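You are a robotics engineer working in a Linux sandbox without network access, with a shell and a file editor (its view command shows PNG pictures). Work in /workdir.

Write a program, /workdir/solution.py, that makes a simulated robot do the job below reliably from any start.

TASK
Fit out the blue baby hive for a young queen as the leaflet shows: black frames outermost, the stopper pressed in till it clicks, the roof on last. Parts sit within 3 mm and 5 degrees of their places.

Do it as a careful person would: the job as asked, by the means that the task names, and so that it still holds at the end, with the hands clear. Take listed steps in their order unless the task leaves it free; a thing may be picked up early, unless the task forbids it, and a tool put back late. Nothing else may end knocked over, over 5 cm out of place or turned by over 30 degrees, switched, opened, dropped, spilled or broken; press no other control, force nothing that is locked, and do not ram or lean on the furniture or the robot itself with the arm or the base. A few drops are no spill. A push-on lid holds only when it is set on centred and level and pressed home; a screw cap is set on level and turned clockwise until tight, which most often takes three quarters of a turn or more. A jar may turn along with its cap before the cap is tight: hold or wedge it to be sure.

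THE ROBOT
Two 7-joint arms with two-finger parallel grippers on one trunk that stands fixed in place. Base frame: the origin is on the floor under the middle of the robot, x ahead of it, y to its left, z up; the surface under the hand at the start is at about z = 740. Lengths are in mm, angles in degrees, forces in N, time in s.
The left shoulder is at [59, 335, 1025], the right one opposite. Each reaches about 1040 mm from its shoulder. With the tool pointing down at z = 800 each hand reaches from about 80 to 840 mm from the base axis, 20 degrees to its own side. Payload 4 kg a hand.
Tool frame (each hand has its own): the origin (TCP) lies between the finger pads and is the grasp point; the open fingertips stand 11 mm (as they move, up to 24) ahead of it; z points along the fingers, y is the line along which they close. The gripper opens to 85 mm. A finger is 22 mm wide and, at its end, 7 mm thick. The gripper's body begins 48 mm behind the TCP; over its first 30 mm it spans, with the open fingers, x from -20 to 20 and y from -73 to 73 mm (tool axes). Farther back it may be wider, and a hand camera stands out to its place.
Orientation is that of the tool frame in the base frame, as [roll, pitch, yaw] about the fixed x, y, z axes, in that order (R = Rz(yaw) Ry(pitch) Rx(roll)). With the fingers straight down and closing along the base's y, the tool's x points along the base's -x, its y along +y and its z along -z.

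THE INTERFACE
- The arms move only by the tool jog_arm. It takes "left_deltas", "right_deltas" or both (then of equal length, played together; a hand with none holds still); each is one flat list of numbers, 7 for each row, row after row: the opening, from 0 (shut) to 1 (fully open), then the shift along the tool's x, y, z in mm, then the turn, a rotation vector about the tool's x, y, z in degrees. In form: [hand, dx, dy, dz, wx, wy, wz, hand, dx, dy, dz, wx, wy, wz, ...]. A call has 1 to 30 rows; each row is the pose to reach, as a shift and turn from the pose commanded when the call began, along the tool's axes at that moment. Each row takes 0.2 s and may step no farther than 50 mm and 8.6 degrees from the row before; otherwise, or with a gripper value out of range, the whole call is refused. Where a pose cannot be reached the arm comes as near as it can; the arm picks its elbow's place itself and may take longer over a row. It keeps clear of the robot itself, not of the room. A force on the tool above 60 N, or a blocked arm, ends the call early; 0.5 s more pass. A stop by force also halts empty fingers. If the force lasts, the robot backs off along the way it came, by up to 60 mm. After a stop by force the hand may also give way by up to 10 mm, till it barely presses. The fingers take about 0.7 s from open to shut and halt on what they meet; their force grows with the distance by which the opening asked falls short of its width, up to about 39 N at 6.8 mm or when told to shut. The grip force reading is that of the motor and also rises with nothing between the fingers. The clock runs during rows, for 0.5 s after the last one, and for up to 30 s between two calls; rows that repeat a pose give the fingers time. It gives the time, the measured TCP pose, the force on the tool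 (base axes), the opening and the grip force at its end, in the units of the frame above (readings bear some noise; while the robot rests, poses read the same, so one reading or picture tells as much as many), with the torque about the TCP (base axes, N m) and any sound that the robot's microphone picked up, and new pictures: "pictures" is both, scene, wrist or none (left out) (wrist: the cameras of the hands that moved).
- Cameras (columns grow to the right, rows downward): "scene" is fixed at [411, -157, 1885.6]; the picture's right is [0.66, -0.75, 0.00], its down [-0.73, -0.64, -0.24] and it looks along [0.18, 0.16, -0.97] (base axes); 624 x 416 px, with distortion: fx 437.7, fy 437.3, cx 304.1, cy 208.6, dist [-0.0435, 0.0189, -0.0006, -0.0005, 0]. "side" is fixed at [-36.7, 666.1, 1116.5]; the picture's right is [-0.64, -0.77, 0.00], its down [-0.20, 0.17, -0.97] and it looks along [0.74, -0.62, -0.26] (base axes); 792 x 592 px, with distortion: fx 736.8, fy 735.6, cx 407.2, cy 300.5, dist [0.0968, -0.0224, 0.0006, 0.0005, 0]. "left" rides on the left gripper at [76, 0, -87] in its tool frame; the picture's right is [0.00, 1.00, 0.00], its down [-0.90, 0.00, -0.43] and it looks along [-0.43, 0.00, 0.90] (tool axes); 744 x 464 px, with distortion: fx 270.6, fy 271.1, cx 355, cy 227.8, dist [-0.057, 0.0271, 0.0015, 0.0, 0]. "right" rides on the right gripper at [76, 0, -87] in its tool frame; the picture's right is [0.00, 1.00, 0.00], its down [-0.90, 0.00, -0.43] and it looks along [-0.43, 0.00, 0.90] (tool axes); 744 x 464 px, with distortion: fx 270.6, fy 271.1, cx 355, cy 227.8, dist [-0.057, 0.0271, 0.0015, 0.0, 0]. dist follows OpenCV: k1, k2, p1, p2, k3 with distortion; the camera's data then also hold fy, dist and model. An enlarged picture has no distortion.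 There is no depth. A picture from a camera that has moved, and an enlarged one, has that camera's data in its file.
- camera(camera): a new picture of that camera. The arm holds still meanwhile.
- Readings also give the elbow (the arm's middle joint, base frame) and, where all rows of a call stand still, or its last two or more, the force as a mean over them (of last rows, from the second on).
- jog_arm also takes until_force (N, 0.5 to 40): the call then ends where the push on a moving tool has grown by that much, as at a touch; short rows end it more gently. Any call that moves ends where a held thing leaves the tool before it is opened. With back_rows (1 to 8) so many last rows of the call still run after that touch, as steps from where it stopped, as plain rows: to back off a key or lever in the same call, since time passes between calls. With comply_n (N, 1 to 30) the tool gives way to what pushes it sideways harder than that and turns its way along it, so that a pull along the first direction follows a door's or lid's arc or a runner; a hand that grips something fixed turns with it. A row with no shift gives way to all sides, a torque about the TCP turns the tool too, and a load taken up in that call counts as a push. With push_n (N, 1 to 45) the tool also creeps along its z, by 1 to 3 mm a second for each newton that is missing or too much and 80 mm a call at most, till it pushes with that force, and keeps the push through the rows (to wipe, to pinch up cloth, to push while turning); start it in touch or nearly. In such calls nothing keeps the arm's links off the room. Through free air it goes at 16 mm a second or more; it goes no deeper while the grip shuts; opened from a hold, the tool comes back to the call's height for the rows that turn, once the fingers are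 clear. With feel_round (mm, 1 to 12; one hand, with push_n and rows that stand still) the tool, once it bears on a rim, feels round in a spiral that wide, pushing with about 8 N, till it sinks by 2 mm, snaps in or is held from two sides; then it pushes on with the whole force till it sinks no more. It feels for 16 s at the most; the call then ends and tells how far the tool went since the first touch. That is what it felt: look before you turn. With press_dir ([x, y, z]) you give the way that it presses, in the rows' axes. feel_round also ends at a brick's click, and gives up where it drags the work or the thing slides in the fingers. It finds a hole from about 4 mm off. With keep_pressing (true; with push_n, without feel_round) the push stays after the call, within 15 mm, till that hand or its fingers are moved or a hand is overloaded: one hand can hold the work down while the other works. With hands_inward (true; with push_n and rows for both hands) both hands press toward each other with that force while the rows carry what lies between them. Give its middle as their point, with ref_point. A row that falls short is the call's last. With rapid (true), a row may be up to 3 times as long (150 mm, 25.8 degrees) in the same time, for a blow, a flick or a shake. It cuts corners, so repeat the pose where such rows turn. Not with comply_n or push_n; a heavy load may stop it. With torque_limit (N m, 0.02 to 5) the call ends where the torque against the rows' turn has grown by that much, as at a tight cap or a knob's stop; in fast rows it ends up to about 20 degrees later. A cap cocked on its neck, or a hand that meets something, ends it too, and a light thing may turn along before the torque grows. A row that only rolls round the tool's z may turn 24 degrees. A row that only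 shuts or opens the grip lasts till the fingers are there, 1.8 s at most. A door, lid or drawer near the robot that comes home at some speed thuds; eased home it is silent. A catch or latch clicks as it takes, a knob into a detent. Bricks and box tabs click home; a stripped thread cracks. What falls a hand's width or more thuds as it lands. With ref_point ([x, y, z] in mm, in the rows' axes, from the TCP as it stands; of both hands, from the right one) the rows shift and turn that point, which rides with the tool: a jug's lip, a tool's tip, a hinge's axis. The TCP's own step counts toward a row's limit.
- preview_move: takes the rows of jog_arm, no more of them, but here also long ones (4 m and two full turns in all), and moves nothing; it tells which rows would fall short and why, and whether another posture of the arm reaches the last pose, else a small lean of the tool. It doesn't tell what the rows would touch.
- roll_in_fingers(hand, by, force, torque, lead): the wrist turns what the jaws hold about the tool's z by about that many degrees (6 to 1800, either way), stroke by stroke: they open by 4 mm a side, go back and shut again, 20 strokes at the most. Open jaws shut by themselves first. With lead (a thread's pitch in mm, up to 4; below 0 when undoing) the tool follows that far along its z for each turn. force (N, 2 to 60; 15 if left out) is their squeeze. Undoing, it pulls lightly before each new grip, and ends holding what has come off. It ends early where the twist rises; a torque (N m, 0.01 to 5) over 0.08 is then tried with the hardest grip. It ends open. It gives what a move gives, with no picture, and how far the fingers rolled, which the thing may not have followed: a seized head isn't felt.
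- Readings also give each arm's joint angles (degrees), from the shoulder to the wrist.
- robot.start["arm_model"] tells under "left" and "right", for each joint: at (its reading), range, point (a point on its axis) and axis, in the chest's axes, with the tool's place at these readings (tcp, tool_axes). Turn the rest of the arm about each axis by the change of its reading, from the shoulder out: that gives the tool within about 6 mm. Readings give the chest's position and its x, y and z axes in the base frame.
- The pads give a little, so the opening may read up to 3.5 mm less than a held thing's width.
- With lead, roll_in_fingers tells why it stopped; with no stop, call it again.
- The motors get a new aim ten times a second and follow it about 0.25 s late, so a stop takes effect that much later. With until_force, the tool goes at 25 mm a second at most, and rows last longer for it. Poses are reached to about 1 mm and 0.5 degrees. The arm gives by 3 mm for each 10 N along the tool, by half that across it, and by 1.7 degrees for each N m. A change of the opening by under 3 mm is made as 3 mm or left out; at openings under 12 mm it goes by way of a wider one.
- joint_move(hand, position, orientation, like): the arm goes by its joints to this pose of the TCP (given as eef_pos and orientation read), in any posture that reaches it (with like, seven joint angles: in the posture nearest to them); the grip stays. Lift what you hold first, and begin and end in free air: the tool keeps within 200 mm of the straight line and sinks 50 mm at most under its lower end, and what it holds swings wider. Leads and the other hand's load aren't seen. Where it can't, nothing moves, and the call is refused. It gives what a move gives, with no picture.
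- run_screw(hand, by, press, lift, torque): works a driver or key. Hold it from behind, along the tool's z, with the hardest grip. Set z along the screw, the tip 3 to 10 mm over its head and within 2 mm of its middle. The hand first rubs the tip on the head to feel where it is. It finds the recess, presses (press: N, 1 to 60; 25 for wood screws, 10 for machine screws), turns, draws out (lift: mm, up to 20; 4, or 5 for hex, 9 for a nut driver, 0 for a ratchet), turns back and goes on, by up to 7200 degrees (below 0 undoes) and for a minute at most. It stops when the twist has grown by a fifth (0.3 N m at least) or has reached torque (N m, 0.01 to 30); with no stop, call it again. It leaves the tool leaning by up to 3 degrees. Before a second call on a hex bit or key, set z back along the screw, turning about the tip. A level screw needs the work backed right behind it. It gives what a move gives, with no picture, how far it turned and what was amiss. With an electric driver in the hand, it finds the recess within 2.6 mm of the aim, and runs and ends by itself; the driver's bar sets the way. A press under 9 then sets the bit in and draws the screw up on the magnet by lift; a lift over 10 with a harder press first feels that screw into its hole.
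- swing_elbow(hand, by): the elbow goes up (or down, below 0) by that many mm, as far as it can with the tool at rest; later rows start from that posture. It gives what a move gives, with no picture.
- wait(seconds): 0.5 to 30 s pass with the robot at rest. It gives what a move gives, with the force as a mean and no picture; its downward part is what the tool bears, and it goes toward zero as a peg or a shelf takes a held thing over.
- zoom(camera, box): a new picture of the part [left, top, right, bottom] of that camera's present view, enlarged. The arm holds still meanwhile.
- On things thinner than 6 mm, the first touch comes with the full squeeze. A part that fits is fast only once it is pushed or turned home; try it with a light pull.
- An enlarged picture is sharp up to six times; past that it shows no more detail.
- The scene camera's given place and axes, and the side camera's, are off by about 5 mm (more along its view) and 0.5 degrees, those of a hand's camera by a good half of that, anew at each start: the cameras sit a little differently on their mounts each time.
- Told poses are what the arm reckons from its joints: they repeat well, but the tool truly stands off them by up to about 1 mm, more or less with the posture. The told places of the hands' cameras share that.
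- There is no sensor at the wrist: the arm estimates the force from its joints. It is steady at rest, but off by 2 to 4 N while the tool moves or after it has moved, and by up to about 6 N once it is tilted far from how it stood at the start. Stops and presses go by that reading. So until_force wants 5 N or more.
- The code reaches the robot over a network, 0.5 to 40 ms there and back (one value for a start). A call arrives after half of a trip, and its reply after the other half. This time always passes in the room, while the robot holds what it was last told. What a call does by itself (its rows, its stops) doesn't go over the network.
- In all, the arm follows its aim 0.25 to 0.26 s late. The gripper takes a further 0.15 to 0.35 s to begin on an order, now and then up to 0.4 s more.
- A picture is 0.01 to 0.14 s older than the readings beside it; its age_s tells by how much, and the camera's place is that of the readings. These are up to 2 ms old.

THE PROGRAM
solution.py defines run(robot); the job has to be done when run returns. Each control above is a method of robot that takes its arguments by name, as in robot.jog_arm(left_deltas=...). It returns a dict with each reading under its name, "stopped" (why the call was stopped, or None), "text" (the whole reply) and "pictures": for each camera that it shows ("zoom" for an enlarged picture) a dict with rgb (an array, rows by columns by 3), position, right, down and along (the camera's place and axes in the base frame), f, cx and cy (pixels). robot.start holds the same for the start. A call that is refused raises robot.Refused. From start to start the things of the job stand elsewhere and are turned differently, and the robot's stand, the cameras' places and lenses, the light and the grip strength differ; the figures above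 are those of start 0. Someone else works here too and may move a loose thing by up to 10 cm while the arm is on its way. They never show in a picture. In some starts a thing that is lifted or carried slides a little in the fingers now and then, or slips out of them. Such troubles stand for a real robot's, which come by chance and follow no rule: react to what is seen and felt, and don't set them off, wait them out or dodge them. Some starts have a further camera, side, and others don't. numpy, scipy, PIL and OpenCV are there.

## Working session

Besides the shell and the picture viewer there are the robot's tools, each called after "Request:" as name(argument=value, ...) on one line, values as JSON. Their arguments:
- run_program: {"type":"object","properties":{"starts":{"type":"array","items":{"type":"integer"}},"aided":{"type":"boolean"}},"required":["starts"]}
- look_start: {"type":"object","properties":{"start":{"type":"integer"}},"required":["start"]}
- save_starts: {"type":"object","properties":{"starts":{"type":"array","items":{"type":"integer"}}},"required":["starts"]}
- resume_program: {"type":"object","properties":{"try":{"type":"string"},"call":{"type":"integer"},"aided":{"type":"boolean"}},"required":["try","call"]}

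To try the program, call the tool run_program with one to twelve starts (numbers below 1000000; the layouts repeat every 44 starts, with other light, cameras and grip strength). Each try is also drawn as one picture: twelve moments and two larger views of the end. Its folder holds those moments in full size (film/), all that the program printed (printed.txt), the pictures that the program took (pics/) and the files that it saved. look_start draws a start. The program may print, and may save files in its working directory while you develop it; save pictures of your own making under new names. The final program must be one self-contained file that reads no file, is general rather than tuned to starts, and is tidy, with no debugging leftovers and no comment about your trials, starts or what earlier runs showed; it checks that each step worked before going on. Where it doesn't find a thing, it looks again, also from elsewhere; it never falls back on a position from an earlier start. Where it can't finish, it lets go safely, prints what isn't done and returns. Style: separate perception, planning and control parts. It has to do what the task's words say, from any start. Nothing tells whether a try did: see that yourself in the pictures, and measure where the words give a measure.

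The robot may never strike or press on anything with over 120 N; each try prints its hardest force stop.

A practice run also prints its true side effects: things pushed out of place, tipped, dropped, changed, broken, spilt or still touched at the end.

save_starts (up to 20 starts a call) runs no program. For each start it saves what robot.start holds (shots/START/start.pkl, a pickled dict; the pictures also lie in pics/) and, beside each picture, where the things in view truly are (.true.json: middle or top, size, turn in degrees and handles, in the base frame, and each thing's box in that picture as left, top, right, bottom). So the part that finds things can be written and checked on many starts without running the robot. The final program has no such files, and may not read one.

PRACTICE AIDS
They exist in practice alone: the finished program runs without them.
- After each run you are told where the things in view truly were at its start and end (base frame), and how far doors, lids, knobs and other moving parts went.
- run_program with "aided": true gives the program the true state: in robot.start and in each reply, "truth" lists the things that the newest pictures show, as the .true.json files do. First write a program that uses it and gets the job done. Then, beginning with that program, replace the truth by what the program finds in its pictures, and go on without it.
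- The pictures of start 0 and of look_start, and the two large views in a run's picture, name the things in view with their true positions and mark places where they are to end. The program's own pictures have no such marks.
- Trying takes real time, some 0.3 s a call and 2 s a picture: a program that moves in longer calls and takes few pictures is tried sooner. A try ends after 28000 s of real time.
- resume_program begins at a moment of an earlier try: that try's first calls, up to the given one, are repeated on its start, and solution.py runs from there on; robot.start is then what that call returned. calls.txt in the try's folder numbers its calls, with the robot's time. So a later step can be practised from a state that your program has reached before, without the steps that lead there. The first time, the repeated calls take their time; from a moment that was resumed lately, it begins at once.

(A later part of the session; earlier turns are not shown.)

```bash
cd /workdir && cat src/g_plan.py src/h_pick.py
```

```text
# ======================================================================
# Planning
# ======================================================================

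SHORTEST_STRETCH, LONGEST_STRETCH, FULL_STRETCH = 320.0, 715.0, 730.0
FULL_OPENING = 85.3
LIKED_POSTURE = (-45.0, 40.0, -70.0, 110.0, 85.0, 45.0, -75.0)
JOINT_MARGINS = np.array([13.0, 13.0, 13.0, 2.0, 13.0, 13.0, 13.0])
EASY_LEAN = 65.0
HAND_ROOMS = (5.0, 3.0)
OVERHANG_DEPTH = 20.0


def tool_turn(heading, tilt):
    """A tool with its camera on top, the fingers leaning towards the heading by the tilt."""
    return turn("z", heading) @ turn("y", -tilt) @ turn("x", 180)


class Chain:
    """The kinematics of one arm."""

    def __init__(self, model, chest):
        self.rest, self.limits = np.array(model["at"]), np.array(model["range"])
        self.points = apply(chest, model["point"])
        self.axes = unit(np.array(model["axis"])) @ chest[:3, :3].T
        self.tool = chest @ pose(nearest_rotation(np.transpose(model["tool_axes"])), model["tcp"])
        self.shoulder, self.wrist = self.points[1], apply(inv(self.tool), self.points[5])

    def stretch(self, tool):
        """Distance from shoulder to wrist at a pose of the tool."""
        return np.linalg.norm(apply(tool, self.wrist) - self.shoulder)

    def drawn_in(self, tool):
        """A pose moved level towards the shoulder, as far as it lies out of reach."""
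        x, y, z = apply(tool, self.wrist) - self.shoulder
        excess = max(0.0, np.hypot(x, y) - np.sqrt(max(FULL_STRETCH ** 2 - z ** 2, 1.0)))
        return shift(*(-excess * unit(np.array([x, y])))) @ tool

    def forward(self, angles):
        turns = Rotation.from_rotvec(self.axes * (angles - self.rest)[:, None], degrees=True)
        link, points, axes = np.eye(4), [], []
        for rotation, point, axis in zip(turns.as_matrix(), self.points, self.axes):
            points.append(apply(link, point))
            axes.append(link[:3, :3] @ axis)
            link = link @ pose(rotation, point - rotation @ point)
        return link @ self.tool, np.array(points), np.array(axes)

    def solve(self, target):
        """Joint angles for a pose of the tool, near the liked ones and clear of their limits."""
        angles = np.array(LIKED_POSTURE)
        for count in range(80):
            tool, points, axes = self.forward(angles)
            error = np.r_[(target[:3, 3] - tool[:3, 3]) / 300,
                          Rotation.from_matrix(target[:3, :3] @ tool[:3, :3].T).as_rotvec()]
            jacobian = np.r_[np.cross(axes, tool[:3, 3] - points).T / 300, axes.T]
            inverse = jacobian.T @ np.linalg.inv(jacobian @ jacobian.T + 1e-3 * np.eye(6))
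            step = np.degrees(inverse @ error)
            if count < 60:
                step += 0.3 * (np.eye(7) - inverse @ jacobian) @ (LIKED_POSTURE - angles)
            step *= min(1.0, 15 / max(abs(step).max(), 1e-9))
            angles = np.clip(angles + step, self.limits[:, 0] + JOINT_MARGINS, self.limits[:, 1] - JOINT_MARGINS)
        return angles

    def reaches(self, target):
        return max(gap(self.forward(self.solve(target))[0], target)) < 2


@dataclass(frozen=True, eq=False)
class Grip:
    """A way to hold a part: the tool's pose in it, its width there, and how poor the hold is.

    A soft part must not be squeezed.
    """
    tool: np.ndarray
    width: float
    cost: float = 0.0
    soft: bool = False

    @property
    def approach_opening(self):
        return self.width + 14

    @property
    def release_opening(self):
        return max(self.width + 5, 13)

    @property
    def closings(self):
        """The openings to ask for, one after another, till the jaws hold."""
        return self.width - np.arange(0.6, 4.5, 0.3) if self.soft else [0.0]

    def centred(self, hold):
        """A part's pose in the tool, squared up and centred as the jaws do it."""
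        pinch = apply(self.tool, (0, 0, finger_reach(self.width) - 5))
        level = Rotation.from_rotvec(np.cross(hold[:3, :3] @ self.tool[:3, 1], (0, 1, 0))).as_matrix()
        rotation = level @ hold[:3, :3]
        return pose(rotation, apply(hold, pinch) * (1, 0, 1) - rotation @ pinch)

    def play(self, slide, swing):
        """The spread of a held part that may slide between the pads and swing about their line."""
        across = abs(self.tool[:3, 1])
        return np.r_[0.8 * across + slide * (1 - across), swing * across + 0.8 * (1 - across)]

    def twinned(self, twin):
        return replace(self, tool=twin @ self.tool)


def top_grips(corner, width, tilts=(40, 35, 45, 30, 50), heading=90.0, soft=False):
    """Grips from above with the pads' lowest corner at a point, the best tilt first."""
    from_corner = shift(11, 0, -finger_reach(width))
    return [Grip(shift(*corner) @ tool_turn(heading, tilt) @ from_corner, width, 0.5 * rank, soft)
            for rank, tilt in enumerate(tilts)]


def face_grips(shape, axis, low, high, soft):
    """Grips, from all sides, on the two faces of a shape that lie at these places along an axis."""
    across, plane, width = np.eye(3)[axis], np.delete(np.eye(3), axis, axis=0), high - low
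    ranges = [np.arange(first + 0.5, last, 1.5) for first, last in zip(plane @ shape.low, plane @ shape.high)]
    cells = np.array(list(product(*ranges))) @ plane

    def filled(*levels):
        return np.array([shape.distance(cells + level * across) < 0 for level in levels])

    blocked = filled(*(level for out in (0.6, 4, 8, 12) for level in (low - out, high + out))).any(0)
    faces, blocked = cells[filled(low + 0.3, high - 0.3).all(0) & ~blocked], cells[blocked]
    middle = (low + high) / 2 * across
    for angle in np.radians(np.arange(0, 360, 15) if len(faces) else []):
        ahead = (np.cos(angle), np.sin(angle)) @ plane
        rotation = np.c_[np.cross(across, ahead), across, ahead]
        (xs, _, zs), (blocked_xs, _, blocked_zs) = (faces @ rotation).T, (blocked @ rotation).T
        best = {}
        for x, depth in product(np.arange(xs.min() - 7, xs.max() + 7, 1.0), (10, 20)):
            under = abs(xs - x) < 11
            tip = min(zs[under].min(initial=1e3) + depth,
                      blocked_zs[abs(blocked_xs - x) < 12.8].min(initial=1e3) - 2)
            under &= zs < tip
            if under.sum() < 16:
                continue
            lever = np.linalg.norm(faces[under].mean(0) + middle - shape.centre)
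            cost = 600 / under.sum() + 0.1 * lever + 0.8 * abs(xs[under].mean() - x)
            key = round(x / 12), depth
            best[key] = min(best.get(key, (np.inf,)), (cost, x, tip))
        for (cost, x, tip), roll in product(set(best.values()), (0, 180)):
            tool = pose(rotation, middle) @ shift(x, 0, tip - finger_reach(width)) @ turn("z", roll)
            yield Grip(tool, width, cost, soft)


@lru_cache(maxsize=None)
def any_grips(shape, soft):
    """Grips on all pairs of opposite faces that fit between the jaws, the best first."""
    bodies = [solid.corners for solid in shape.solids] + [shape.corners]
    spans = {(axis, corners[:, axis].min(), corners[:, axis].max())
             for corners in bodies for axis in range(3) if np.ptp(corners[:, axis]) <= 72}
    grips = [grip for span in sorted(spans) for grip in face_grips(shape, *span, soft)]
    return sorted(grips, key=lambda grip: grip.cost)


@dataclass(eq=False)
class Step:
    """One line of the leaflet, with the grips that can set the part in its place.

    Gates are offsets from the place at which the part is aligned on its way there.
    """
    part: Thing
    grips: list
    base: Thing
    place: np.ndarray
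    gates: tuple

    def target(self, offset=(0.0, 0.0, 0.0)):
        return self.base.pose @ shift(*offset) @ self.place

    def within(self, tolerance):
        """Whether the part's middle is within so many mm and degrees of its place."""
        middle = shift(*self.part.shape.centre)
        return any(np.less(gap(self.target() @ middle, self.part.pose @ twin @ middle), tolerance).all()
                   for twin in self.part.twins())


def leaflet(scene):
    """The steps of the job, in their order."""
    def over(*heights):
        return tuple((0.0, 0.0, height) for height in heights)

    hive, black = scene.hive, scene.black_frames
    steps = [Step(scene.excluder, top_grips((0, 0, 80), 4), hive, shift(74.2, 0, 10), over(130, 111)),
             Step(scene.feeder, top_grips((-4, 0, 84), 6, (40, 45, 35, 50), 0), hive,
                  shift(99.5, 0, 10), ((-3, 0, 130), (-3, 0, 111), (-0.5, 0, 56)))]
    steps += [Step(fondant, top_grips((0, 0, 60), 21, soft=True), scene.feeder, shift(0, 22 * side, 3),
                   ((-1, 3 * side, 127), (0, side, 73)))
              for fondant, side in zip(scene.fondants, (1, -1))]
    steps += [Step(frame, top_grips((0, 0, 74), 18), hive, shift(x, 0, 21.8), over(118, 24))
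              for frame, x in zip([black[0], *scene.comb_frames, black[1]], NOTCH_X)]
    steps += [Step(slide, top_grips((0, -23, 37), 12, (40, 35, 45, 30, 50, 60)), hive,
                   shift(x, -65.4, 12), ((0, -12, 128), (0, -4, 41), (0, 0, 34)))
              for slide, x in zip((scene.entrance, scene.vent), both(GUIDE_X))]
    return steps + [
        Step(scene.cover, top_grips((0, 0, 7.5), 16, (35, 30, 40, 25, 45)), hive,
             shift(z=106.8), over(34, 14)),
        Step(scene.stopper, top_grips((0, 0, 8), 32, (30, 25, 35, 40, 45)), scene.cover,
             upright(FEED_HOLE_X, 0, 0.6, 35), over(34, 12)),
        Step(scene.roof, top_grips((0, 0, 41.5), 18, (10, 20, 30, 40, 50, 60), 180), hive,
             shift(z=103), over(37, 18))]


def gripper_at(tool, opening):
    return Thing("gripper", gripper_shape(round(opening)), tool)


def raised(chain, tool, carried, height):
    """The pose over a tool's at which the things that move with it are above a height."""
    return chain.drawn_in(shift(z=max(0.0, height - min(map(lowest, carried)))) @ tool)


def release_height(tool, openings, obstacles, margin=1.2):
    """By how much a tool has to stay above a pose for its fingers to clear the obstacles."""
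    for height in np.arange(0.0, 70.0):
        grippers = [gripper_at(shift(z=height) @ tool, opening) for opening in openings]
        if all(clearance(gripper, obstacles) >= margin for gripper in grippers):
            return height
    return 70.0


def strain(chain, tools, spare=0.0):
    """By how many mm the worst of some poses lies outside an arm's easy reach."""
    stretches = [chain.stretch(tool) for tool in tools]
    return max(0.0, spare + max(max(stretches) - LONGEST_STRETCH, SHORTEST_STRETCH - min(stretches)))


def easiest_grip(chain, grips, poses, obstacles):
    """The first grip that is clear at the first of a part's poses and reaches them all."""
    def cost(grip):
        tools = [part_pose @ grip.tool for part_pose in poses]
        room = clearance(gripper_at(tools[0], grip.approach_opening), obstacles)
        return strain(chain, tools) + 20 * max(0.0, 2.0 - room)

    return min(grips, key=cost)


def near_origin(hive, origin):
    return bool(gap(hive.pose, origin)[0] < 45)


def plan_hive_pose(scene, steps, chains, origin):
    """The pose nearest to the hive's present one at which the arms reach all places.

    It stays near the hive's origin, clear of the other things and no farther back than it was.
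    """
    hive, demands = scene.hive, []
    places = {step.part: step.place for step in leaflet(scene)}
    for step, chain in zip(steps, chains):
        place = places.get(step.base, np.eye(4)) @ shift(*step.gates[0]) @ step.place
        tools = [grip.tool for grip in step.grips]
        demands.append((chain, np.array([apply(place @ tool, chain.wrist) for tool in tools]),
                        np.array([chain.stretch(step.part.pose @ tool) for tool in tools])))

    def cost(trial):
        needs = [np.maximum(np.linalg.norm(apply(trial, wrists) - chain.shoulder, axis=1), picks).min()
                 for chain, wrists, picks in demands]
        distance, angle = gap(hive.pose, trial)
        return sum(max(0.0, need - LONGEST_STRETCH) for need in needs) + 0.03 * distance + 0.08 * angle

    fixed = [other for other in scene.others(hive) if clearance(hive, [other]) > -3]
    grasps = [gripper_at(step.part.pose @ step.grips[0].tool, step.grips[0].approach_opening)
              for step in steps]
    spaces = [(things, min(room, clearance(hive, things))) for things, room in ((fixed, 15), (grasps, 8))]
    back = max(hive.at(origin).box()[:, 0].max(), hive.box()[:, 0].max()) + 3
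    offsets = [(x, y) for x, y in product(range(-40, 41, 8), repeat=2) if np.hypot(x, y) <= 40]
    trials = [shift(x, y) @ origin @ turn("z", yaw) for x, y in offsets for yaw in range(-21, 22, 3)]
    for trial in sorted([hive.pose] * near_origin(hive, origin) + trials, key=cost):
        moved = hive.at(trial)
        if moved.box()[:, 0].max() <= back and all(clearance(moved, things) >= room - 0.5
                                                   for things, room in spaces):
            return trial
    return hive.pose if near_origin(hive, origin) else origin


def nearest_hive_pose(scene):
    """The pose nearest to the robot to which the hive can be slid for a while."""
    hive, others = scene.hive, scene.others(scene.hive)
    room = clearance(hive, others) - 1
    for ahead, aside in product(range(-110, 0, 10), (0, -15, 15, -30, 30)):
        halfway, moved = (hive.at(shift(share * ahead, share * aside) @ hive.pose) for share in (0.5, 1))
        on_table = apply(inv(scene.table.pose), moved.box())[:, 0].min() > 0
        if on_table and min(clearance(halfway, others), clearance(moved, others)) > room:
            return moved.pose
    return hive.pose


SKEWS = [turn("x", roll) @ turn("z", yaw) for roll, yaw in product((0, -15, 15), (0, -18, 18, -36, 36))]


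@dataclass(eq=False)
class Pick:
    """How an arm takes up a part that is turned by a twin.

    The hand may stand askew, for the jaws square the part up. It comes down to the entry
    and leaves by the exit; both are shifts from the grip.
    """
    chain: Chain
    twin: np.ndarray
    grip: Grip
    skew: int = 0
    opening: float = None
    entry: np.ndarray = None
    exit: np.ndarray = None

    def tool(self, part_pose):
        pinch = shift(z=finger_reach(self.grip.width) - 5)
        return part_pose @ self.twin @ self.grip.tool @ pinch @ SKEWS[self.skew] @ inv(pinch)


class Surroundings:
    """What a hand has to keep clear of round a part; all of it ends below a height."""

    def __init__(self, part, things, table, height):
        self.things = sorted(things, key=lambda thing: np.linalg.norm(thing.middle() - part.middle()))
        self.height = height
        mat = np.clip(lowest(part) - TABLE_Z, 0, BOARD_THICKNESS)
        self.into_table = inv(shift(z=mat) @ table.pose)

    def _over_table(self, points):
        inside, _, height = apply(self.into_table, points).T
        return height[inside > -6].min(initial=25.0) + 0.5

    def hits(self, hand):
        """A quick test by the hand's corners alone."""
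        corners = hand.points(hand.shape.corners)
        return self._over_table(corners) < 0.3 or any(
            depth_of_points(apply(inv(thing.pose), corners), thing.shape, 0.3) < 0.3 for thing in self.things)

    def room(self, thing, *more):
        points = thing.points(np.r_[thing.shape.corners, thing.shape.edge])
        return min(self._over_table(points), clearance(thing, [*self.things, *more]))

    def passes(self, thing, places, least, *more):
        """Whether a thing keeps more than the least room as it is shifted along straight legs."""
        for start, end in zip(places, places[1:]):
            steps = int(np.ceil(np.linalg.norm(end - start) / 10))
            for place in np.linspace(start, end, steps + 1)[1:]:
                if self.room(thing.at(shift(*(place - places[0])) @ thing.pose), *more) <= least:
                    return False
        return True


def hands_fit(held, grip, room):
    """Whether one hand can come for a grip, and the other then draw back from the held one."""
    giver, taker = (gripper_at(each.tool, each.approach_opening) for each in (held, grip))
    return held.tool[:3, 2] @ grip.tool[:3, 2] < 0.82 - room / 25 and all(
        clearance(one.at(one.pose @ shift(z=-back)), [other]) > room
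        for back in (0, 12, 30) for one, other in ((giver, taker), (taker, giver)))


def meeting_pose(left_tool, right_tool, middle, height):
    """A part's pose before the chest at which both hands reach their tools in it with ease."""
    wanted = [(0.6, -0.7, -0.35), (0.6, 0.7, -0.35), UP]
    given = [left_tool[:3, 2], right_tool[:3, 2], left_tool[:3, 0]]
    rotation = Rotation.align_vectors(wanted, given, weights=(1, 1, 0.02))[0].as_matrix()
    return pose(rotation, (600, 0, height) - rotation @ middle)


class Fetching:
    """Plans how a step's part gets into a hand that can set it in its place.

    The hands pass the part between them if it does not lie so that one of them can take
    it by one of the step's own grips. The first chain is that of the usual hand.
    """

    def __init__(self, step, chains):
        self.step, self.part, self.chains = step, step.part, chains
        self.soft = step.grips[0].soft
        self.failed = []
        self.passing_costs = {}

    def other(self, chain):
        return self.chains[chain is self.chains[0]]

    def placing_cost(self, chain, grip):
        """How hard it is for an arm to set the part in its place by one of the step's grips."""
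        tools = [self.step.target(offset) @ grip.tool for offset in (self.step.gates[0], (0, 0, 0))]
        excess = strain(chain, tools)
        usual = chain is self.chains[0]
        return grip.cost + excess + 12 * (not usual) if excess < (40 if usual else 12) else np.inf

    def free(self, grip):
        """Whether the open hand can come straight along its fingers for a grip."""
        hand = gripper_at(grip.tool, grip.approach_opening)
        return all(clearance(hand.at(grip.tool @ shift(z=-back)), [self.part.at(np.eye(4))]) > 0.8
                   for back in (0, 15, 35))

    def last_pass(self, taker, held, room):
        """The best twin and grip of the step's own by which an arm can take the part over."""
        costs = {grip: self.placing_cost(taker, grip) for grip in self.step.grips}
        options = product(sorted((grip for grip in costs if costs[grip] < np.inf), key=costs.get),
                          self.part.twins())
        return next((Pick(taker, twin, grip) for grip, twin in options
                     if hands_fit(held, grip.twinned(twin), room)), None)

    def next_pass(self, giver, held, room):
        """How the other arm takes the part over: for good, or to pass it back. None if it can't."""
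        taker = self.other(giver)
        last = self.last_pass(taker, held, room)
        if last or min(self.placing_cost(giver, grip) for grip in self.step.grips) == np.inf:
            return last
        options = sorted(any_grips(self.part.shape, self.soft),
                         key=lambda grip: grip.cost + 12 * held.tool[:3, 2] @ grip.tool[:3, 2])
        return next((Pick(taker, np.eye(4), grip) for grip in options[:400] if hands_fit(held, grip, room)
                     and self.free(grip) and self.last_pass(giver, grip, room)), None)

    def passing_cost(self, chain, grip):
        """What it costs to get from a grip to one of the step's own."""
        if (chain, grip) not in self.passing_costs:
            following = self.next_pass(chain, grip, HAND_ROOMS[0])
            self.passing_costs[chain, grip] = 15 * (following.grip not in self.step.grips) if following else np.inf
        return self.passing_costs[chain, grip]

    def _options(self, own, skews):
        """Picks by the step's own grips or by any others, each with the least that it costs."""
        part, step = self.part, self.step
        twins = part.twins() if own or part.symmetry < 90 else [np.eye(4)]
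        grips = step.grips if own else any_grips(part.shape, self.soft)
        for twin, grip, chain in product(twins, grips, self.chains):
            if (part.pose @ twin @ grip.tool)[2, 2] > 0.1:
                continue
            if own:
                base = self.placing_cost(chain, grip) + gap(part.pose @ twin, step.target())[1] / 30
            else:
                base = 40 + grip.cost + 3 * (chain is self.chains[0])
            for skew in skews:
                pick = Pick(chain, twin, grip, skew)
                tool = pick.tool(part.pose)
                if SHORTEST_STRETCH - 30 < chain.stretch(tool) < FULL_STRETCH + 3:
                    lean = 180 - lean_of(tool)
                    awkward = max(0.0, lean - 50) / 2 + (0 if own else lean / 10 + 3 * (tool[0, 0] < 0))
                    askew = lean_of(SKEWS[skew]) + abs(yaw_of(SKEWS[skew])) * 2 / 3
                    yield base + strain(chain, [tool]) + awkward + askew, pick

    def _route(self, pick, around):
        """Sets a pick's opening, entry and exit; returns what its lack of room costs."""
        grip, part, tool = pick.grip, self.part, pick.tool(self.part.pose)
        shut = gripper_at(tool, grip.width)
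        if around.hits(shut) or around.room(shut) < 0.3:
            return np.inf
        if 180 - lean_of(tool) > EASY_LEAN and not pick.chain.reaches(tool):
            return np.inf

        def way(things, asides, least, *more):
            for aside in asides:
                corner = shift(*aside) @ tool
                moved = [thing.at(shift(*aside) @ thing.pose) for thing in things]
                places = [each[:3, 3] for each in (tool, corner, raised(pick.chain, corner, moved, around.height))]
                if pick.chain.stretch(corner) < FULL_STRETCH + 3 and all(
                        around.passes(thing, places, bound, *more) for thing, bound in zip(things, least)):
                    return shift(*aside)
            return None

        def crowding(opening):
            hand = gripper_at(tool, opening)
            room, slack = around.room(hand), clearance(hand, [part]) if pick.skew else (opening - grip.width) / 2
            return 6 * max(0.0, 3.0 - room) + 3 * max(0.0, 5.0 - slack) if min(room, slack - 1.5) > 0.3 else np.inf

        extras = (14, 8, 22, 32) if pick.skew else (14, 8)
        pick.opening = min((min(grip.width + extra, FULL_OPENING) for extra in extras), key=crowding)
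        cost, wide = crowding(pick.opening), gripper_at(tool, pick.opening)
        backwards = [-back * tool[:3, 2] for back in (0, 30, 80)]
        pick.entry = way([wide], backwards, [min(around.room(wide), 1.0) - 0.3], part) if cost < np.inf else None
        if pick.entry is None:
            return np.inf
        sideways = [apply(turn("z", angle), (length, 0, 6)) for length in (15, 45) for angle in range(0, 360, 45)]
        pick.exit = way([part, shut], backwards + sideways, [min(around.room(part), 0.0) - 1.5, 0.0])
        if pick.exit is None:
            pick.exit, cost = pick.entry, cost + 25
        return cost + 15 * sum(np.less(gap(tool, earlier), (12, 25)).all() for earlier in self.failed)

    def pick(self, around):
        """The best way to take up the part, or None."""
        best, least = None, np.inf
        for own, skews in product((True, False), ([0], range(1, len(SKEWS)))):
            if least < 40 * (not own) + 12 * (0 not in skews) + 5:
                continue
            for cost, pick in sorted(self._options(own, skews), key=lambda option: option[0]):
                if cost >= least - 2:
                    break
                cost += self._route(pick, around)
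                if cost < least and not own:
                    cost += self.passing_cost(pick.chain, pick.grip)
                if cost < least:
                    best, least = pick, cost
        return best


def needs_edge(fetching):
    """Whether a part lies so flat that no hand could take it up even from a bare table."""
    part = fetching.part
    alone = part.at(shift(*((620, 0, TABLE_Z) - np.r_[part.middle()[:2], lowest(part)])) @ part.pose)
    bare = Surroundings(alone, [], Scene().table, TABLE_Z + RIM_Z)
    return Fetching(replace(fetching.step, part=alone), fetching.chains).pick(bare) is None


def drag_ways(part, around, to_edge):
    """Clear shifts that take a part into the open or part way over the table's edge, the best first."""
    middle, least = part.middle(), min(around.room(part), 0.0) - 1.5
    edges = np.concatenate([thing.points(thing.shape.edge) for thing in around.things])
    walls = cKDTree(edges[edges[:, 2] > lowest(part) + 12, :2])
    depth = apply(around.into_table, middle)[0]
    depths = np.arange(OVERHANG_DEPTH if to_edge else 60, depth + 60, 15)
    ways = np.array([(goal - depth, aside, 0) for goal in depths for aside in range(-150, 151, 15)])
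    costs = ((0.9 if to_edge else 0.3) * ways[:, 0] + 0.1 * np.linalg.norm(ways, axis=1)
             - np.minimum(walls.query((middle + ways @ around.into_table[:3, :3])[:, :2])[0], 110))
    for way in ways[np.argsort(costs)] @ around.into_table[:3, :3]:
        if np.linalg.norm(way) > 12 and around.passes(part, [middle, middle + way], least):
            yield way


def plan_drag(fetching, around):
    """An arm, the pose at which its shut fingers press on a part, and the way to drag it; or None."""
    part, chains = fetching.part, fetching.chains
    shape, above = part.shape, apply(inv(part.pose), part.middle() + 1e4 * UP)
    level = shape.face_normal @ part.pose[2, :3] > 0.75
    spots = part.points(shape.face[level & ~shape.hides(shape.face, above)])
    spots = spots[np.argsort(np.linalg.norm((spots - part.points(shape.face.mean(0)))[:, :2], axis=1))]
    presses = []
    for spot, heading in product(np.r_[spots[:2], spots[4:60:8]], sorted(range(-90, 91, 15), key=abs)):
        for grip in top_grips(spot, 0, (30, 40, 20, 50, 10, 0), heading):
            hand = gripper_at(shift(z=2) @ grip.tool, 0)
            if not around.hits(hand) and around.room(hand, part) > 0.5:
                presses.append(hand)
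    for way in islice(drag_ways(part, around, needs_edge(fetching)), 40):
        for hand, chain in product(presses, chains):
            tools, start = [hand.pose, shift(*way) @ hand.pose], hand.pose[:3, 3]
            top = raised(chain, hand.pose, [hand], around.height)[:3, 3]
            if (strain(chain, tools) < 8 and not around.hits(hand.at(tools[1]))
                    and all(around.passes(hand, [start, end], 0.5) for end in (start + way, top))):
                return chain, shift(z=-2) @ hand.pose, way
    return None
```

```bash
cd /workdir && cat src/i_control.py src/f_scene.py src/a_geom.py
```

```text
# ======================================================================
# Control
# ======================================================================

MOST_ROWS = 30
SIGHT_TILT = 15.0
LIGHT_GRIP = 1.5


class Trouble(Exception):
    """Something keeps a step from being finished."""


class Slipped(Trouble):
    """A part has left the fingers."""


class HiveMoved(Trouble):
    """The hive is not where it was."""


def eased_path(start, end, step):
    """Poses from start to end, slow at both ends, no more than a step (mm) apart."""
    distance, angle = gap(start, end)
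    count = int(np.ceil(1.6 * max(distance / step, angle / min(8.0, step / 4), 0.5)))
    twist = to_twist(inv(start) @ end)
    shares = (1 - np.cos(np.pi * np.arange(1, count + 1) / count)) / 2
    return [start @ from_twist(share * twist) for share in shares] + [end]


class Arm:
    """One arm with its gripper and its camera."""

    def __init__(self, robot, readings, hand, skyline):
        self.robot, self.readings, self.hand, self.skyline = robot, readings, hand, skyline
        self.side = 1 if hand == "left" else -1
        chest = pose(nearest_rotation(np.transpose(readings["chest axes"])),
                     readings["chest position"])
        self.chain = Chain(readings["arm_model"][hand], chest)
        self.lens = readings["pictures"][hand]
        self.camera = inv(self.pose) @ camera_pose(self.lens)
        self.mount, self.bias = np.eye(4), np.eye(4)
        self.home = shift(520, 340 * self.side, 1040) @ tool_turn(0, 40)
        self.aim = self.pose
        self.opening = FULL_OPENING
        self.load, self.hold, self.grip = None, None, None
        self.heard = ""
        self.partner = None

    def read(self, name):
        return self.readings[f"{self.hand}_{name}"]

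    @property
    def pose(self):
        rotation = Rotation.from_euler("xyz", self.read("orientation"), degrees=True)
        return pose(rotation.as_matrix(), self.read("eef_pos"))

    @property
    def width(self):
        return self.read("gripper_width")

    def gripper(self):
        return gripper_at(self.pose, self.width)

    def grip_force(self):
        """The grip force; a light one as the mean of several readings."""
        forces = [self.read("gripper_force")]
        while len(forces) < 3 and np.mean(forces) < 2 * LIGHT_GRIP:
            self.readings.update(self.robot.wait(seconds=0.5))
            forces.append(self.read("gripper_force"))
        return np.mean(forces)

    def spans(self, width):
        """Whether the jaws stand as they would on something that wide."""
        return max(0.3, width - 4.5) < self.width < width + 2

    def tool_for(self, target):
        """The pose of the tool that brings the load to a target."""
        return target @ inv(self.hold)

    def _note(self, reply):
        self.readings.update(reply)
        self.heard = str(reply.get("heard") or "")
        if self.load is None:
            return
        self.load.pose = self.pose @ self.hold
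        pressing = self.read("gripper_force") > 0.6 or self.grip_force() > 0.4
        if not (pressing and self.spans(self.grip.width)):
            part, self.load, self.aim = self.load, None, self.pose
            raise Slipped(f"the {part.name} slipped out of the fingers")

    def _play(self, path, **options):
        """Plays poses as rows; tells whether all of them ran."""
        for first in range(0, len(path), MOST_ROWS):
            poses, back = path[first:first + MOST_ROWS], inv(self.aim)
            rows = [float(value) for target in poses
                    for value in (self.opening / FULL_OPENING, *to_twist(back @ target))]
            reply = self.robot.jog_arm(**{f"{self.hand}_deltas": rows}, **options)
            self.aim = poses[-1]
            self._note(reply)
            if reply["stopped"]:
                self.aim = self.pose
                return False
        return True

    def move(self, *targets, step=45.0, touch=None):
        """Goes straight to each target, or to a touch of that many newtons; tells if it arrived."""
        path = []
        for target in targets:
            path += eased_path(path[-1] if path else self.aim, target, step)
        ran = self._play(path, **({"until_force": touch} if touch else {}))
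        distance, angle = gap(self.pose, targets[-1])
        return ran and distance < 3 and angle < 2

    def press_down(self, force, way=None):
        """Presses straight down, at rest or along a way; tells whether something clicked."""
        path = [self.aim] * 10 if way is None else eased_path(self.aim, shift(*way) @ self.aim, 12)
        self._play(path, push_n=force, press_dir=(self.aim[:3, :3].T @ -UP).tolist())
        self.aim = self.pose
        return "snap" in self.heard or "click" in self.heard

    def set_opening(self, opening):
        if opening != self.opening:
            self.opening = opening
            self._play([self.aim] * 3)

    def take(self, part, pick):
        """Shuts the fingers on a part and keeps track of it; tells whether they caught it."""
        grip = pick.grip
        for opening in grip.closings:
            self.set_opening(opening)
            if self.spans(grip.width) and self.grip_force() > LIGHT_GRIP:
                part.pose = part.pose @ pick.twin
                self.load, self.grip = part, grip
                self.hold = grip.centred(inv(self.pose) @ part.pose)
                return True
            self.set_opening(grip.release_opening)
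        return False

    def let_go(self, opening):
        self.load = None
        self.set_opening(opening)

    def raised(self, tool, spare=0.0):
        """The pose over this one at which gripper and load pass over everything."""
        carried = [gripper_at(tool, self.width)]
        if self.load:
            carried.append(self.load.at(tool @ self.hold))
        return raised(self.chain, tool, carried, self.skyline() + spare)

    def rise(self):
        """Goes gently up and out of everything."""
        self.move(self.raised(shift(z=40) @ self.aim), step=12)

    def swing(self, target):
        """Goes through free air into a posture with room to work; straight if the joints can't."""
        angles = Rotation.from_matrix(target[:3, :3]).as_euler("xyz", degrees=True)
        for posture in (self.chain.solve(target), np.array(self.read("joint angles"))):
            try:
                reply = self.robot.joint_move(hand=self.hand, position=target[:3, 3].tolist(),
                                              orientation=angles.tolist(), like=posture.tolist())
            except self.robot.Refused:
                continue
            self._note(reply)
            self.aim = target if gap(self.pose, target)[0] < 2 else self.pose
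            return
        self.move(target)

    def cramped(self):
        angles, (low, high) = np.array(self.read("joint angles")), self.chain.limits.T
        return np.delete(np.minimum(angles - low, high - angles), 3).min() < 12

    def travel(self, target):
        """Goes up, across and down to a target; tells if it arrived."""
        step = 30.0 if self.load else 45.0
        start, over = self.raised(self.aim), self.raised(target)
        if gap(start, over)[1] < 75:
            if self.move(start, over, step=step) and not self.cramped():
                return self.move(target, step=step)
            self.aim = self.pose
        spare = 60 + (self.load.shape.radius if self.load else 0)
        self.move(self.raised(self.aim, spare), step=step)
        self.swing(self.raised(target, spare))
        return self.move(target, step=step)

    def viewpoint(self, target, distance, heading, elevation):
        """The tool's pose for a look at a point, past the fingers and within easy reach.

        The camera looks along the heading, about so many degrees off the vertical.
        """
        def looking(angle):
            tool = tool_turn(heading, angle + SIGHT_TILT)
            ray = apply(tool_turn(heading, angle), UP)
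            return shift(*(target - distance * ray - apply(tool, self.camera[:3, 3]))) @ tool

        tools = [looking(elevation + change) for change in sorted(range(-30, 41, 5), key=abs)]
        return self.raised(min(tools, key=lambda tool: strain(self.chain, [tool], spare=25)))

    def bearing(self, point):
        """The heading from the shoulder to a point."""
        x, y, _ = point - self.chain.shoulder
        return np.degrees(np.arctan2(y, x))

    def _frame(self, points):
        """The box in the camera's picture that holds the points."""
        size = np.array(self.lens["rgb"].shape[1::-1])
        if points is None:
            return [0, 0, *size.tolist()]
        local = apply(inv(self.pose @ self.camera), points)
        flat = local[:, :2] / np.maximum(local[:, 2:], 10.0)
        spread = np.minimum((flat ** 2).sum(1, keepdims=True), 3.0)
        first, second = self.lens["dist"][:2] if "dist" in self.lens else (0.0, 0.0)
        pixels = flat * (1 + first * spread + second * spread ** 2) * self.lens["f"]
        pixels = np.clip(pixels + (self.lens["cx"], self.lens["cy"]), 0, size)
        low, high = pixels.min(0), pixels.max(0)
        half = size / 2 * np.clip(((high - low + 24) / size).max(), 0.2, 1.0)
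        middle = np.clip((low + high) / 2, half, size - half)
        return np.rint(np.r_[middle - half, middle + half]).astype(int).tolist()

    def look(self, points=None):
        """A view that is enlarged to the points; without points, all that the camera shows."""
        reply = self.robot.zoom(camera=self.hand, box=self._frame(points))
        return View(reply["pictures"]["zoom"], self.mount, [self.gripper(), self.partner.gripper()])


class Scene:
    """The things of the job, and which of them rest on which."""

    def __init__(self):
        self.hive = Thing("hive", HIVE)
        self.board = Thing("comb board", COMB_BOARD)
        self.table = Thing("table", TABLE, shift(z=TABLE_Z))
        self.excluder = Thing("queen excluder", EXCLUDER, symmetry=180)
        self.feeder = Thing("feeder", FEEDER, symmetry=180)
        self.fondants = [Thing("fondant block", FONDANT, symmetry=180, reversible=True)
                         for _ in range(2)]
        self.black_frames = [Thing("black frame", BLACK_FRAME, symmetry=180) for _ in range(2)]
        self.comb_frames = [Thing("comb frame", COMB_FRAME, symmetry=180) for _ in range(3)]
        self.entrance = Thing("entrance slide", ENTRANCE_SLIDE)
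        self.vent = Thing("vent slide", VENT_SLIDE)
        self.cover = Thing("inner cover", COVER)
        self.stopper = Thing("stopper", STOPPER, symmetry=1e-3)
        self.roof = Thing("roof", ROOF, symmetry=180)
        self.inner_parts = [*self.black_frames, *self.comb_frames, self.excluder, self.feeder,
                            *self.fondants, self.entrance, self.vent]
        self.top_parts = [self.roof, self.cover, self.stopper]
        self.seats = {}
        self.last_seen = {}
        self.palettes = defaultdict(lambda: defaultdict(list))

    def known(self):
        things = [self.hive, self.board, *self.inner_parts, *self.top_parts]
        return [thing for thing in things if thing.pose is not None]

    def lose(self, thing):
        """Forgets a thing's pose, but not where to look for it."""
        if thing.pose is not None:
            self.last_seen[thing] = thing.at(thing.pose)
        self.seats.pop(thing, None)
        thing.pose = None

    def skyline(self, held):
        """The height above which a hand meets nothing; a lost part may lie on top of all others."""
        tops = [thing.box()[:, 2].max() for thing in self.known() if thing not in held]
        lost = any(thing.pose is None for thing in self.last_seen if thing is not self.board)
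        return max(tops + [TABLE_Z + RIM_Z]) + (100 if lost else 25)

    def learn(self, views, thing):
        """Notes the colours that a thing has in this light."""
        for colour, rgb in face_colours(views, thing, self.known()):
            self.palettes[thing.shape][colour].append(colour_bins(rgb))

    def seat(self, part, base):
        self.seats[part] = base, inv(base.pose) @ part.pose

    def follow(self):
        """Takes the things that rest on others along with them."""
        for part, (base, relative) in self.seats.items():
            part.pose = base.pose @ relative

    def riders(self, base):
        direct = [part for part, (under, _) in self.seats.items() if under is base]
        return direct + [rider for part in direct for rider in self.riders(part)]

    def in_hive(self, part):
        return (abs(apply(inv(self.hive.pose), part.middle())[:2]) < HIVE.high[:2]).all()

    def holders(self, thing):
        """The poses in which the comb board's holders would keep a thing."""
        if self.board.pose is None:
            return []
        return [self.board.pose @ shift(*place) for place in HOLDERS.get(thing.shape, ())]

    def others(self, thing):
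        """All known things but this one and those that rest on it."""
        left_out = [thing] + self.riders(thing)
        return [other for other in self.known() if other not in left_out]

    def search(self, views, thing, region, spread=STANDING):
        """Looks for a thing that stands anywhere in a region; tells whether it was found."""
        others = self.others(thing)
        found = best_match(views, thing, self.holders(thing), others, spread)
        if found is None:
            heights = (0.0,) if thing in (self.hive, self.board) else (BOARD_THICKNESS, 0.0)
            spots = [spot for view in views for spot in candidates(
                view, thing.shape, shift(z=TABLE_Z + heights[0]), region, max(thing.symmetry, 1), 4)]
            flips = (0, 180) if thing.symmetry == 360 else (0,)
            guesses = [spot @ upright(0, 0, height - heights[0], flip)
                       for spot in spots for height in heights for flip in flips]
            found = best_match(views, thing, guesses, others, spread)
        if found is not None:
            thing.pose = found
            self.follow()
            self.learn(views, thing)
        return found is not None

    def find_table_edge(self, views, spot):
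        """Fits the table's front edge near a spot; tells whether it was found."""
        guesses = [shift(spot[0] + offset, spot[1], TABLE_Z) for offset in range(-80, 81, 20)]
        found = best_match(views, self.table, guesses, self.known(), TABLE_EDGE)
        if found is not None:
            self.table.pose = found
        return found is not None

    def landing(self, falling):
        """The pose at which a thing that falls straight down first meets something."""
        while headroom(falling, self.known()) > 3:
            falling = falling.at(shift(z=-3) @ falling.pose)
        return falling.pose

    def hunt(self, views, part, low, high, hints):
        """Poses in which a part may lie within a box, with their evidence, the best first."""
        others = self.others(part)
        hunt = Hunt(views, part, others, self.palettes[part.shape])
        rated = []
        for guess in [*hints, *hunt.guesses(low, high, hints)]:
            trial = part.at(guess)
            proof = fit_loosely(views, trial, others)
            sunk = np.clip(-1.5 - headroom(trial, others), 0, 8)
            merit = hunt.rate(trial) + 2 * proof.edges + 0.3 * np.log1p(proof.length) - 0.05 * sunk
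            trial.pose = resting(trial, others)
            if not overlaps(trial, others):
                rated.append((merit + 0.03 * trial.pose[2, 2], proof, trial))
        return [(trial, proof) for _, proof, trial in sorted(rated, key=lambda each: -each[0])]

    def confirm(self, views, thing, spread=STANDING):
        """Fits a thing near its known pose; tells whether the last view shows it there."""
        known = thing.pose
        fit(views, thing, self.known(), spread)
        seen = evidence(views[-1:], thing, self.known()).confirms
        if seen:
            self.learn(views[-1:], thing)
        else:
            thing.pose = known
        self.follow()
        return seen

    def confirm_fallen(self, views, part):
        """Fits a fallen part near its known pose; tells whether the views show it there."""
        trial, others = part.at(part.pose), self.others(part)
        seen = fit_loosely(views, trial, others).proves
        if seen:
            part.pose = resting(trial, others)
        return seen

    def track(self, views, thing, *spreads, least=0.0):
        """Fits a thing near its known pose, which stays if the views don't bear out a new one."""
        trial = thing.at(thing.pose)
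        proof = fit(views, trial, [other for other in self.known() if other is not thing], *spreads)
        if not proof.confirms or proof.score < least:
            return False
        thing.pose = trial.pose
        if thing in self.seats:
            self.seat(thing, self.seats[thing][0])
        self.follow()
        return True

    def settle(self, views, part, place, heights):
        """Fits a part in its place or, if it clearly stands higher, there; tells if it was seen."""
        others, seated = self.others(part), part.at(place)
        proof = fit(views, seated, others, SEATED)
        found = best_match(views, part, [shift(z=height) @ place for height in heights], others, SETTLED)
        rival = 0.0 if found is None else evidence(views, part.at(found), others).edges
        if proof.confirms and proof.edges > rival - 0.07:
            found = seated.pose
        if found is not None:
            part.pose = found
        return found is not None

    def register(self, own, watching):
        """Finds the hive in a watching view and, if they show it well, in the working hand's own.

        The two arms reckon a little differently. Returns what takes the watcher's reckoning
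        into the worker's, or None if the hive isn't seen.
        """
        if not self.track([watching], self.hive, NUDGED, SHOVED):
            return None
        watched = self.hive.pose
        if evidence(own, self.hive, self.known()).length > 900:
            self.track(own, self.hive, (1.5, 1.5, 1.5, 0.15, 0.15, 0.3), least=0.45)
        return self.hive.pose @ inv(watched)
"""Fits out the baby hive in the order of its leaflet.

Every part is found and measured by fitting its shape to the pictures of the
hand cameras. One hand works while the other watches from the side.
"""
from collections import defaultdict
from dataclasses import astuple, dataclass, replace
from functools import lru_cache
from itertools import islice, product

import cv2
import numpy as np
from scipy.ndimage import gaussian_filter
from scipy.optimize import least_squares
from scipy.spatial import ConvexHull, cKDTree
from scipy.spatial.transform import Rotation

# ======================================================================
# Geometry (mm and degrees; poses are 4 x 4 matrices)
# ======================================================================

UP = np.array([0.0, 0.0, 1.0])


def pose(rotation=None, position=(0.0, 0.0, 0.0)):
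    matrix = np.eye(4)
    if rotation is not None:
        matrix[:3, :3] = rotation
    matrix[:3, 3] = position
    return matrix


def shift(x=0.0, y=0.0, z=0.0):
    return pose(None, (x, y, z))


def turn(axis, degrees):
    return pose(Rotation.from_euler(axis, degrees, degrees=True).as_matrix())


def upright(x, y, z, yaw):
    return shift(x, y, z) @ turn("z", yaw)


def inv(matrix):
    return pose(matrix[:3, :3].T, -matrix[:3, :3].T @ matrix[:3, 3])


def nearest_rotation(matrix):
    left, _, right = np.linalg.svd(matrix)
    return left @ right


def apply(matrix, points):
    return np.asarray(points, float) @ matrix[:3, :3].T + matrix[:3, 3]


def from_twist(twist):
    """Pose from a shift and a rotation vector."""
    return pose(Rotation.from_rotvec(twist[3:], degrees=True).as_matrix(), twist[:3])


def to_twist(matrix):
    return np.r_[matrix[:3, 3], Rotation.from_matrix(matrix[:3, :3]).as_rotvec(degrees=True)]


def gap(first, second):
    """Distance and angle between two poses."""
    twist = to_twist(inv(first) @ second)
    return np.linalg.norm(twist[:3]), np.linalg.norm(twist[3:])


def yaw_of(matrix):
    return np.degrees(np.arctan2(matrix[1, 0], matrix[0, 0]))


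def lean_of(matrix):
    return np.degrees(np.arccos(np.clip(matrix[2, 2], -1.0, 1.0)))


def wrap(degrees, period=360.0):
    return (degrees + period / 2) % period - period / 2


def unit(vectors):
    return vectors / np.maximum(np.linalg.norm(vectors, axis=-1, keepdims=True), 1e-9)
```

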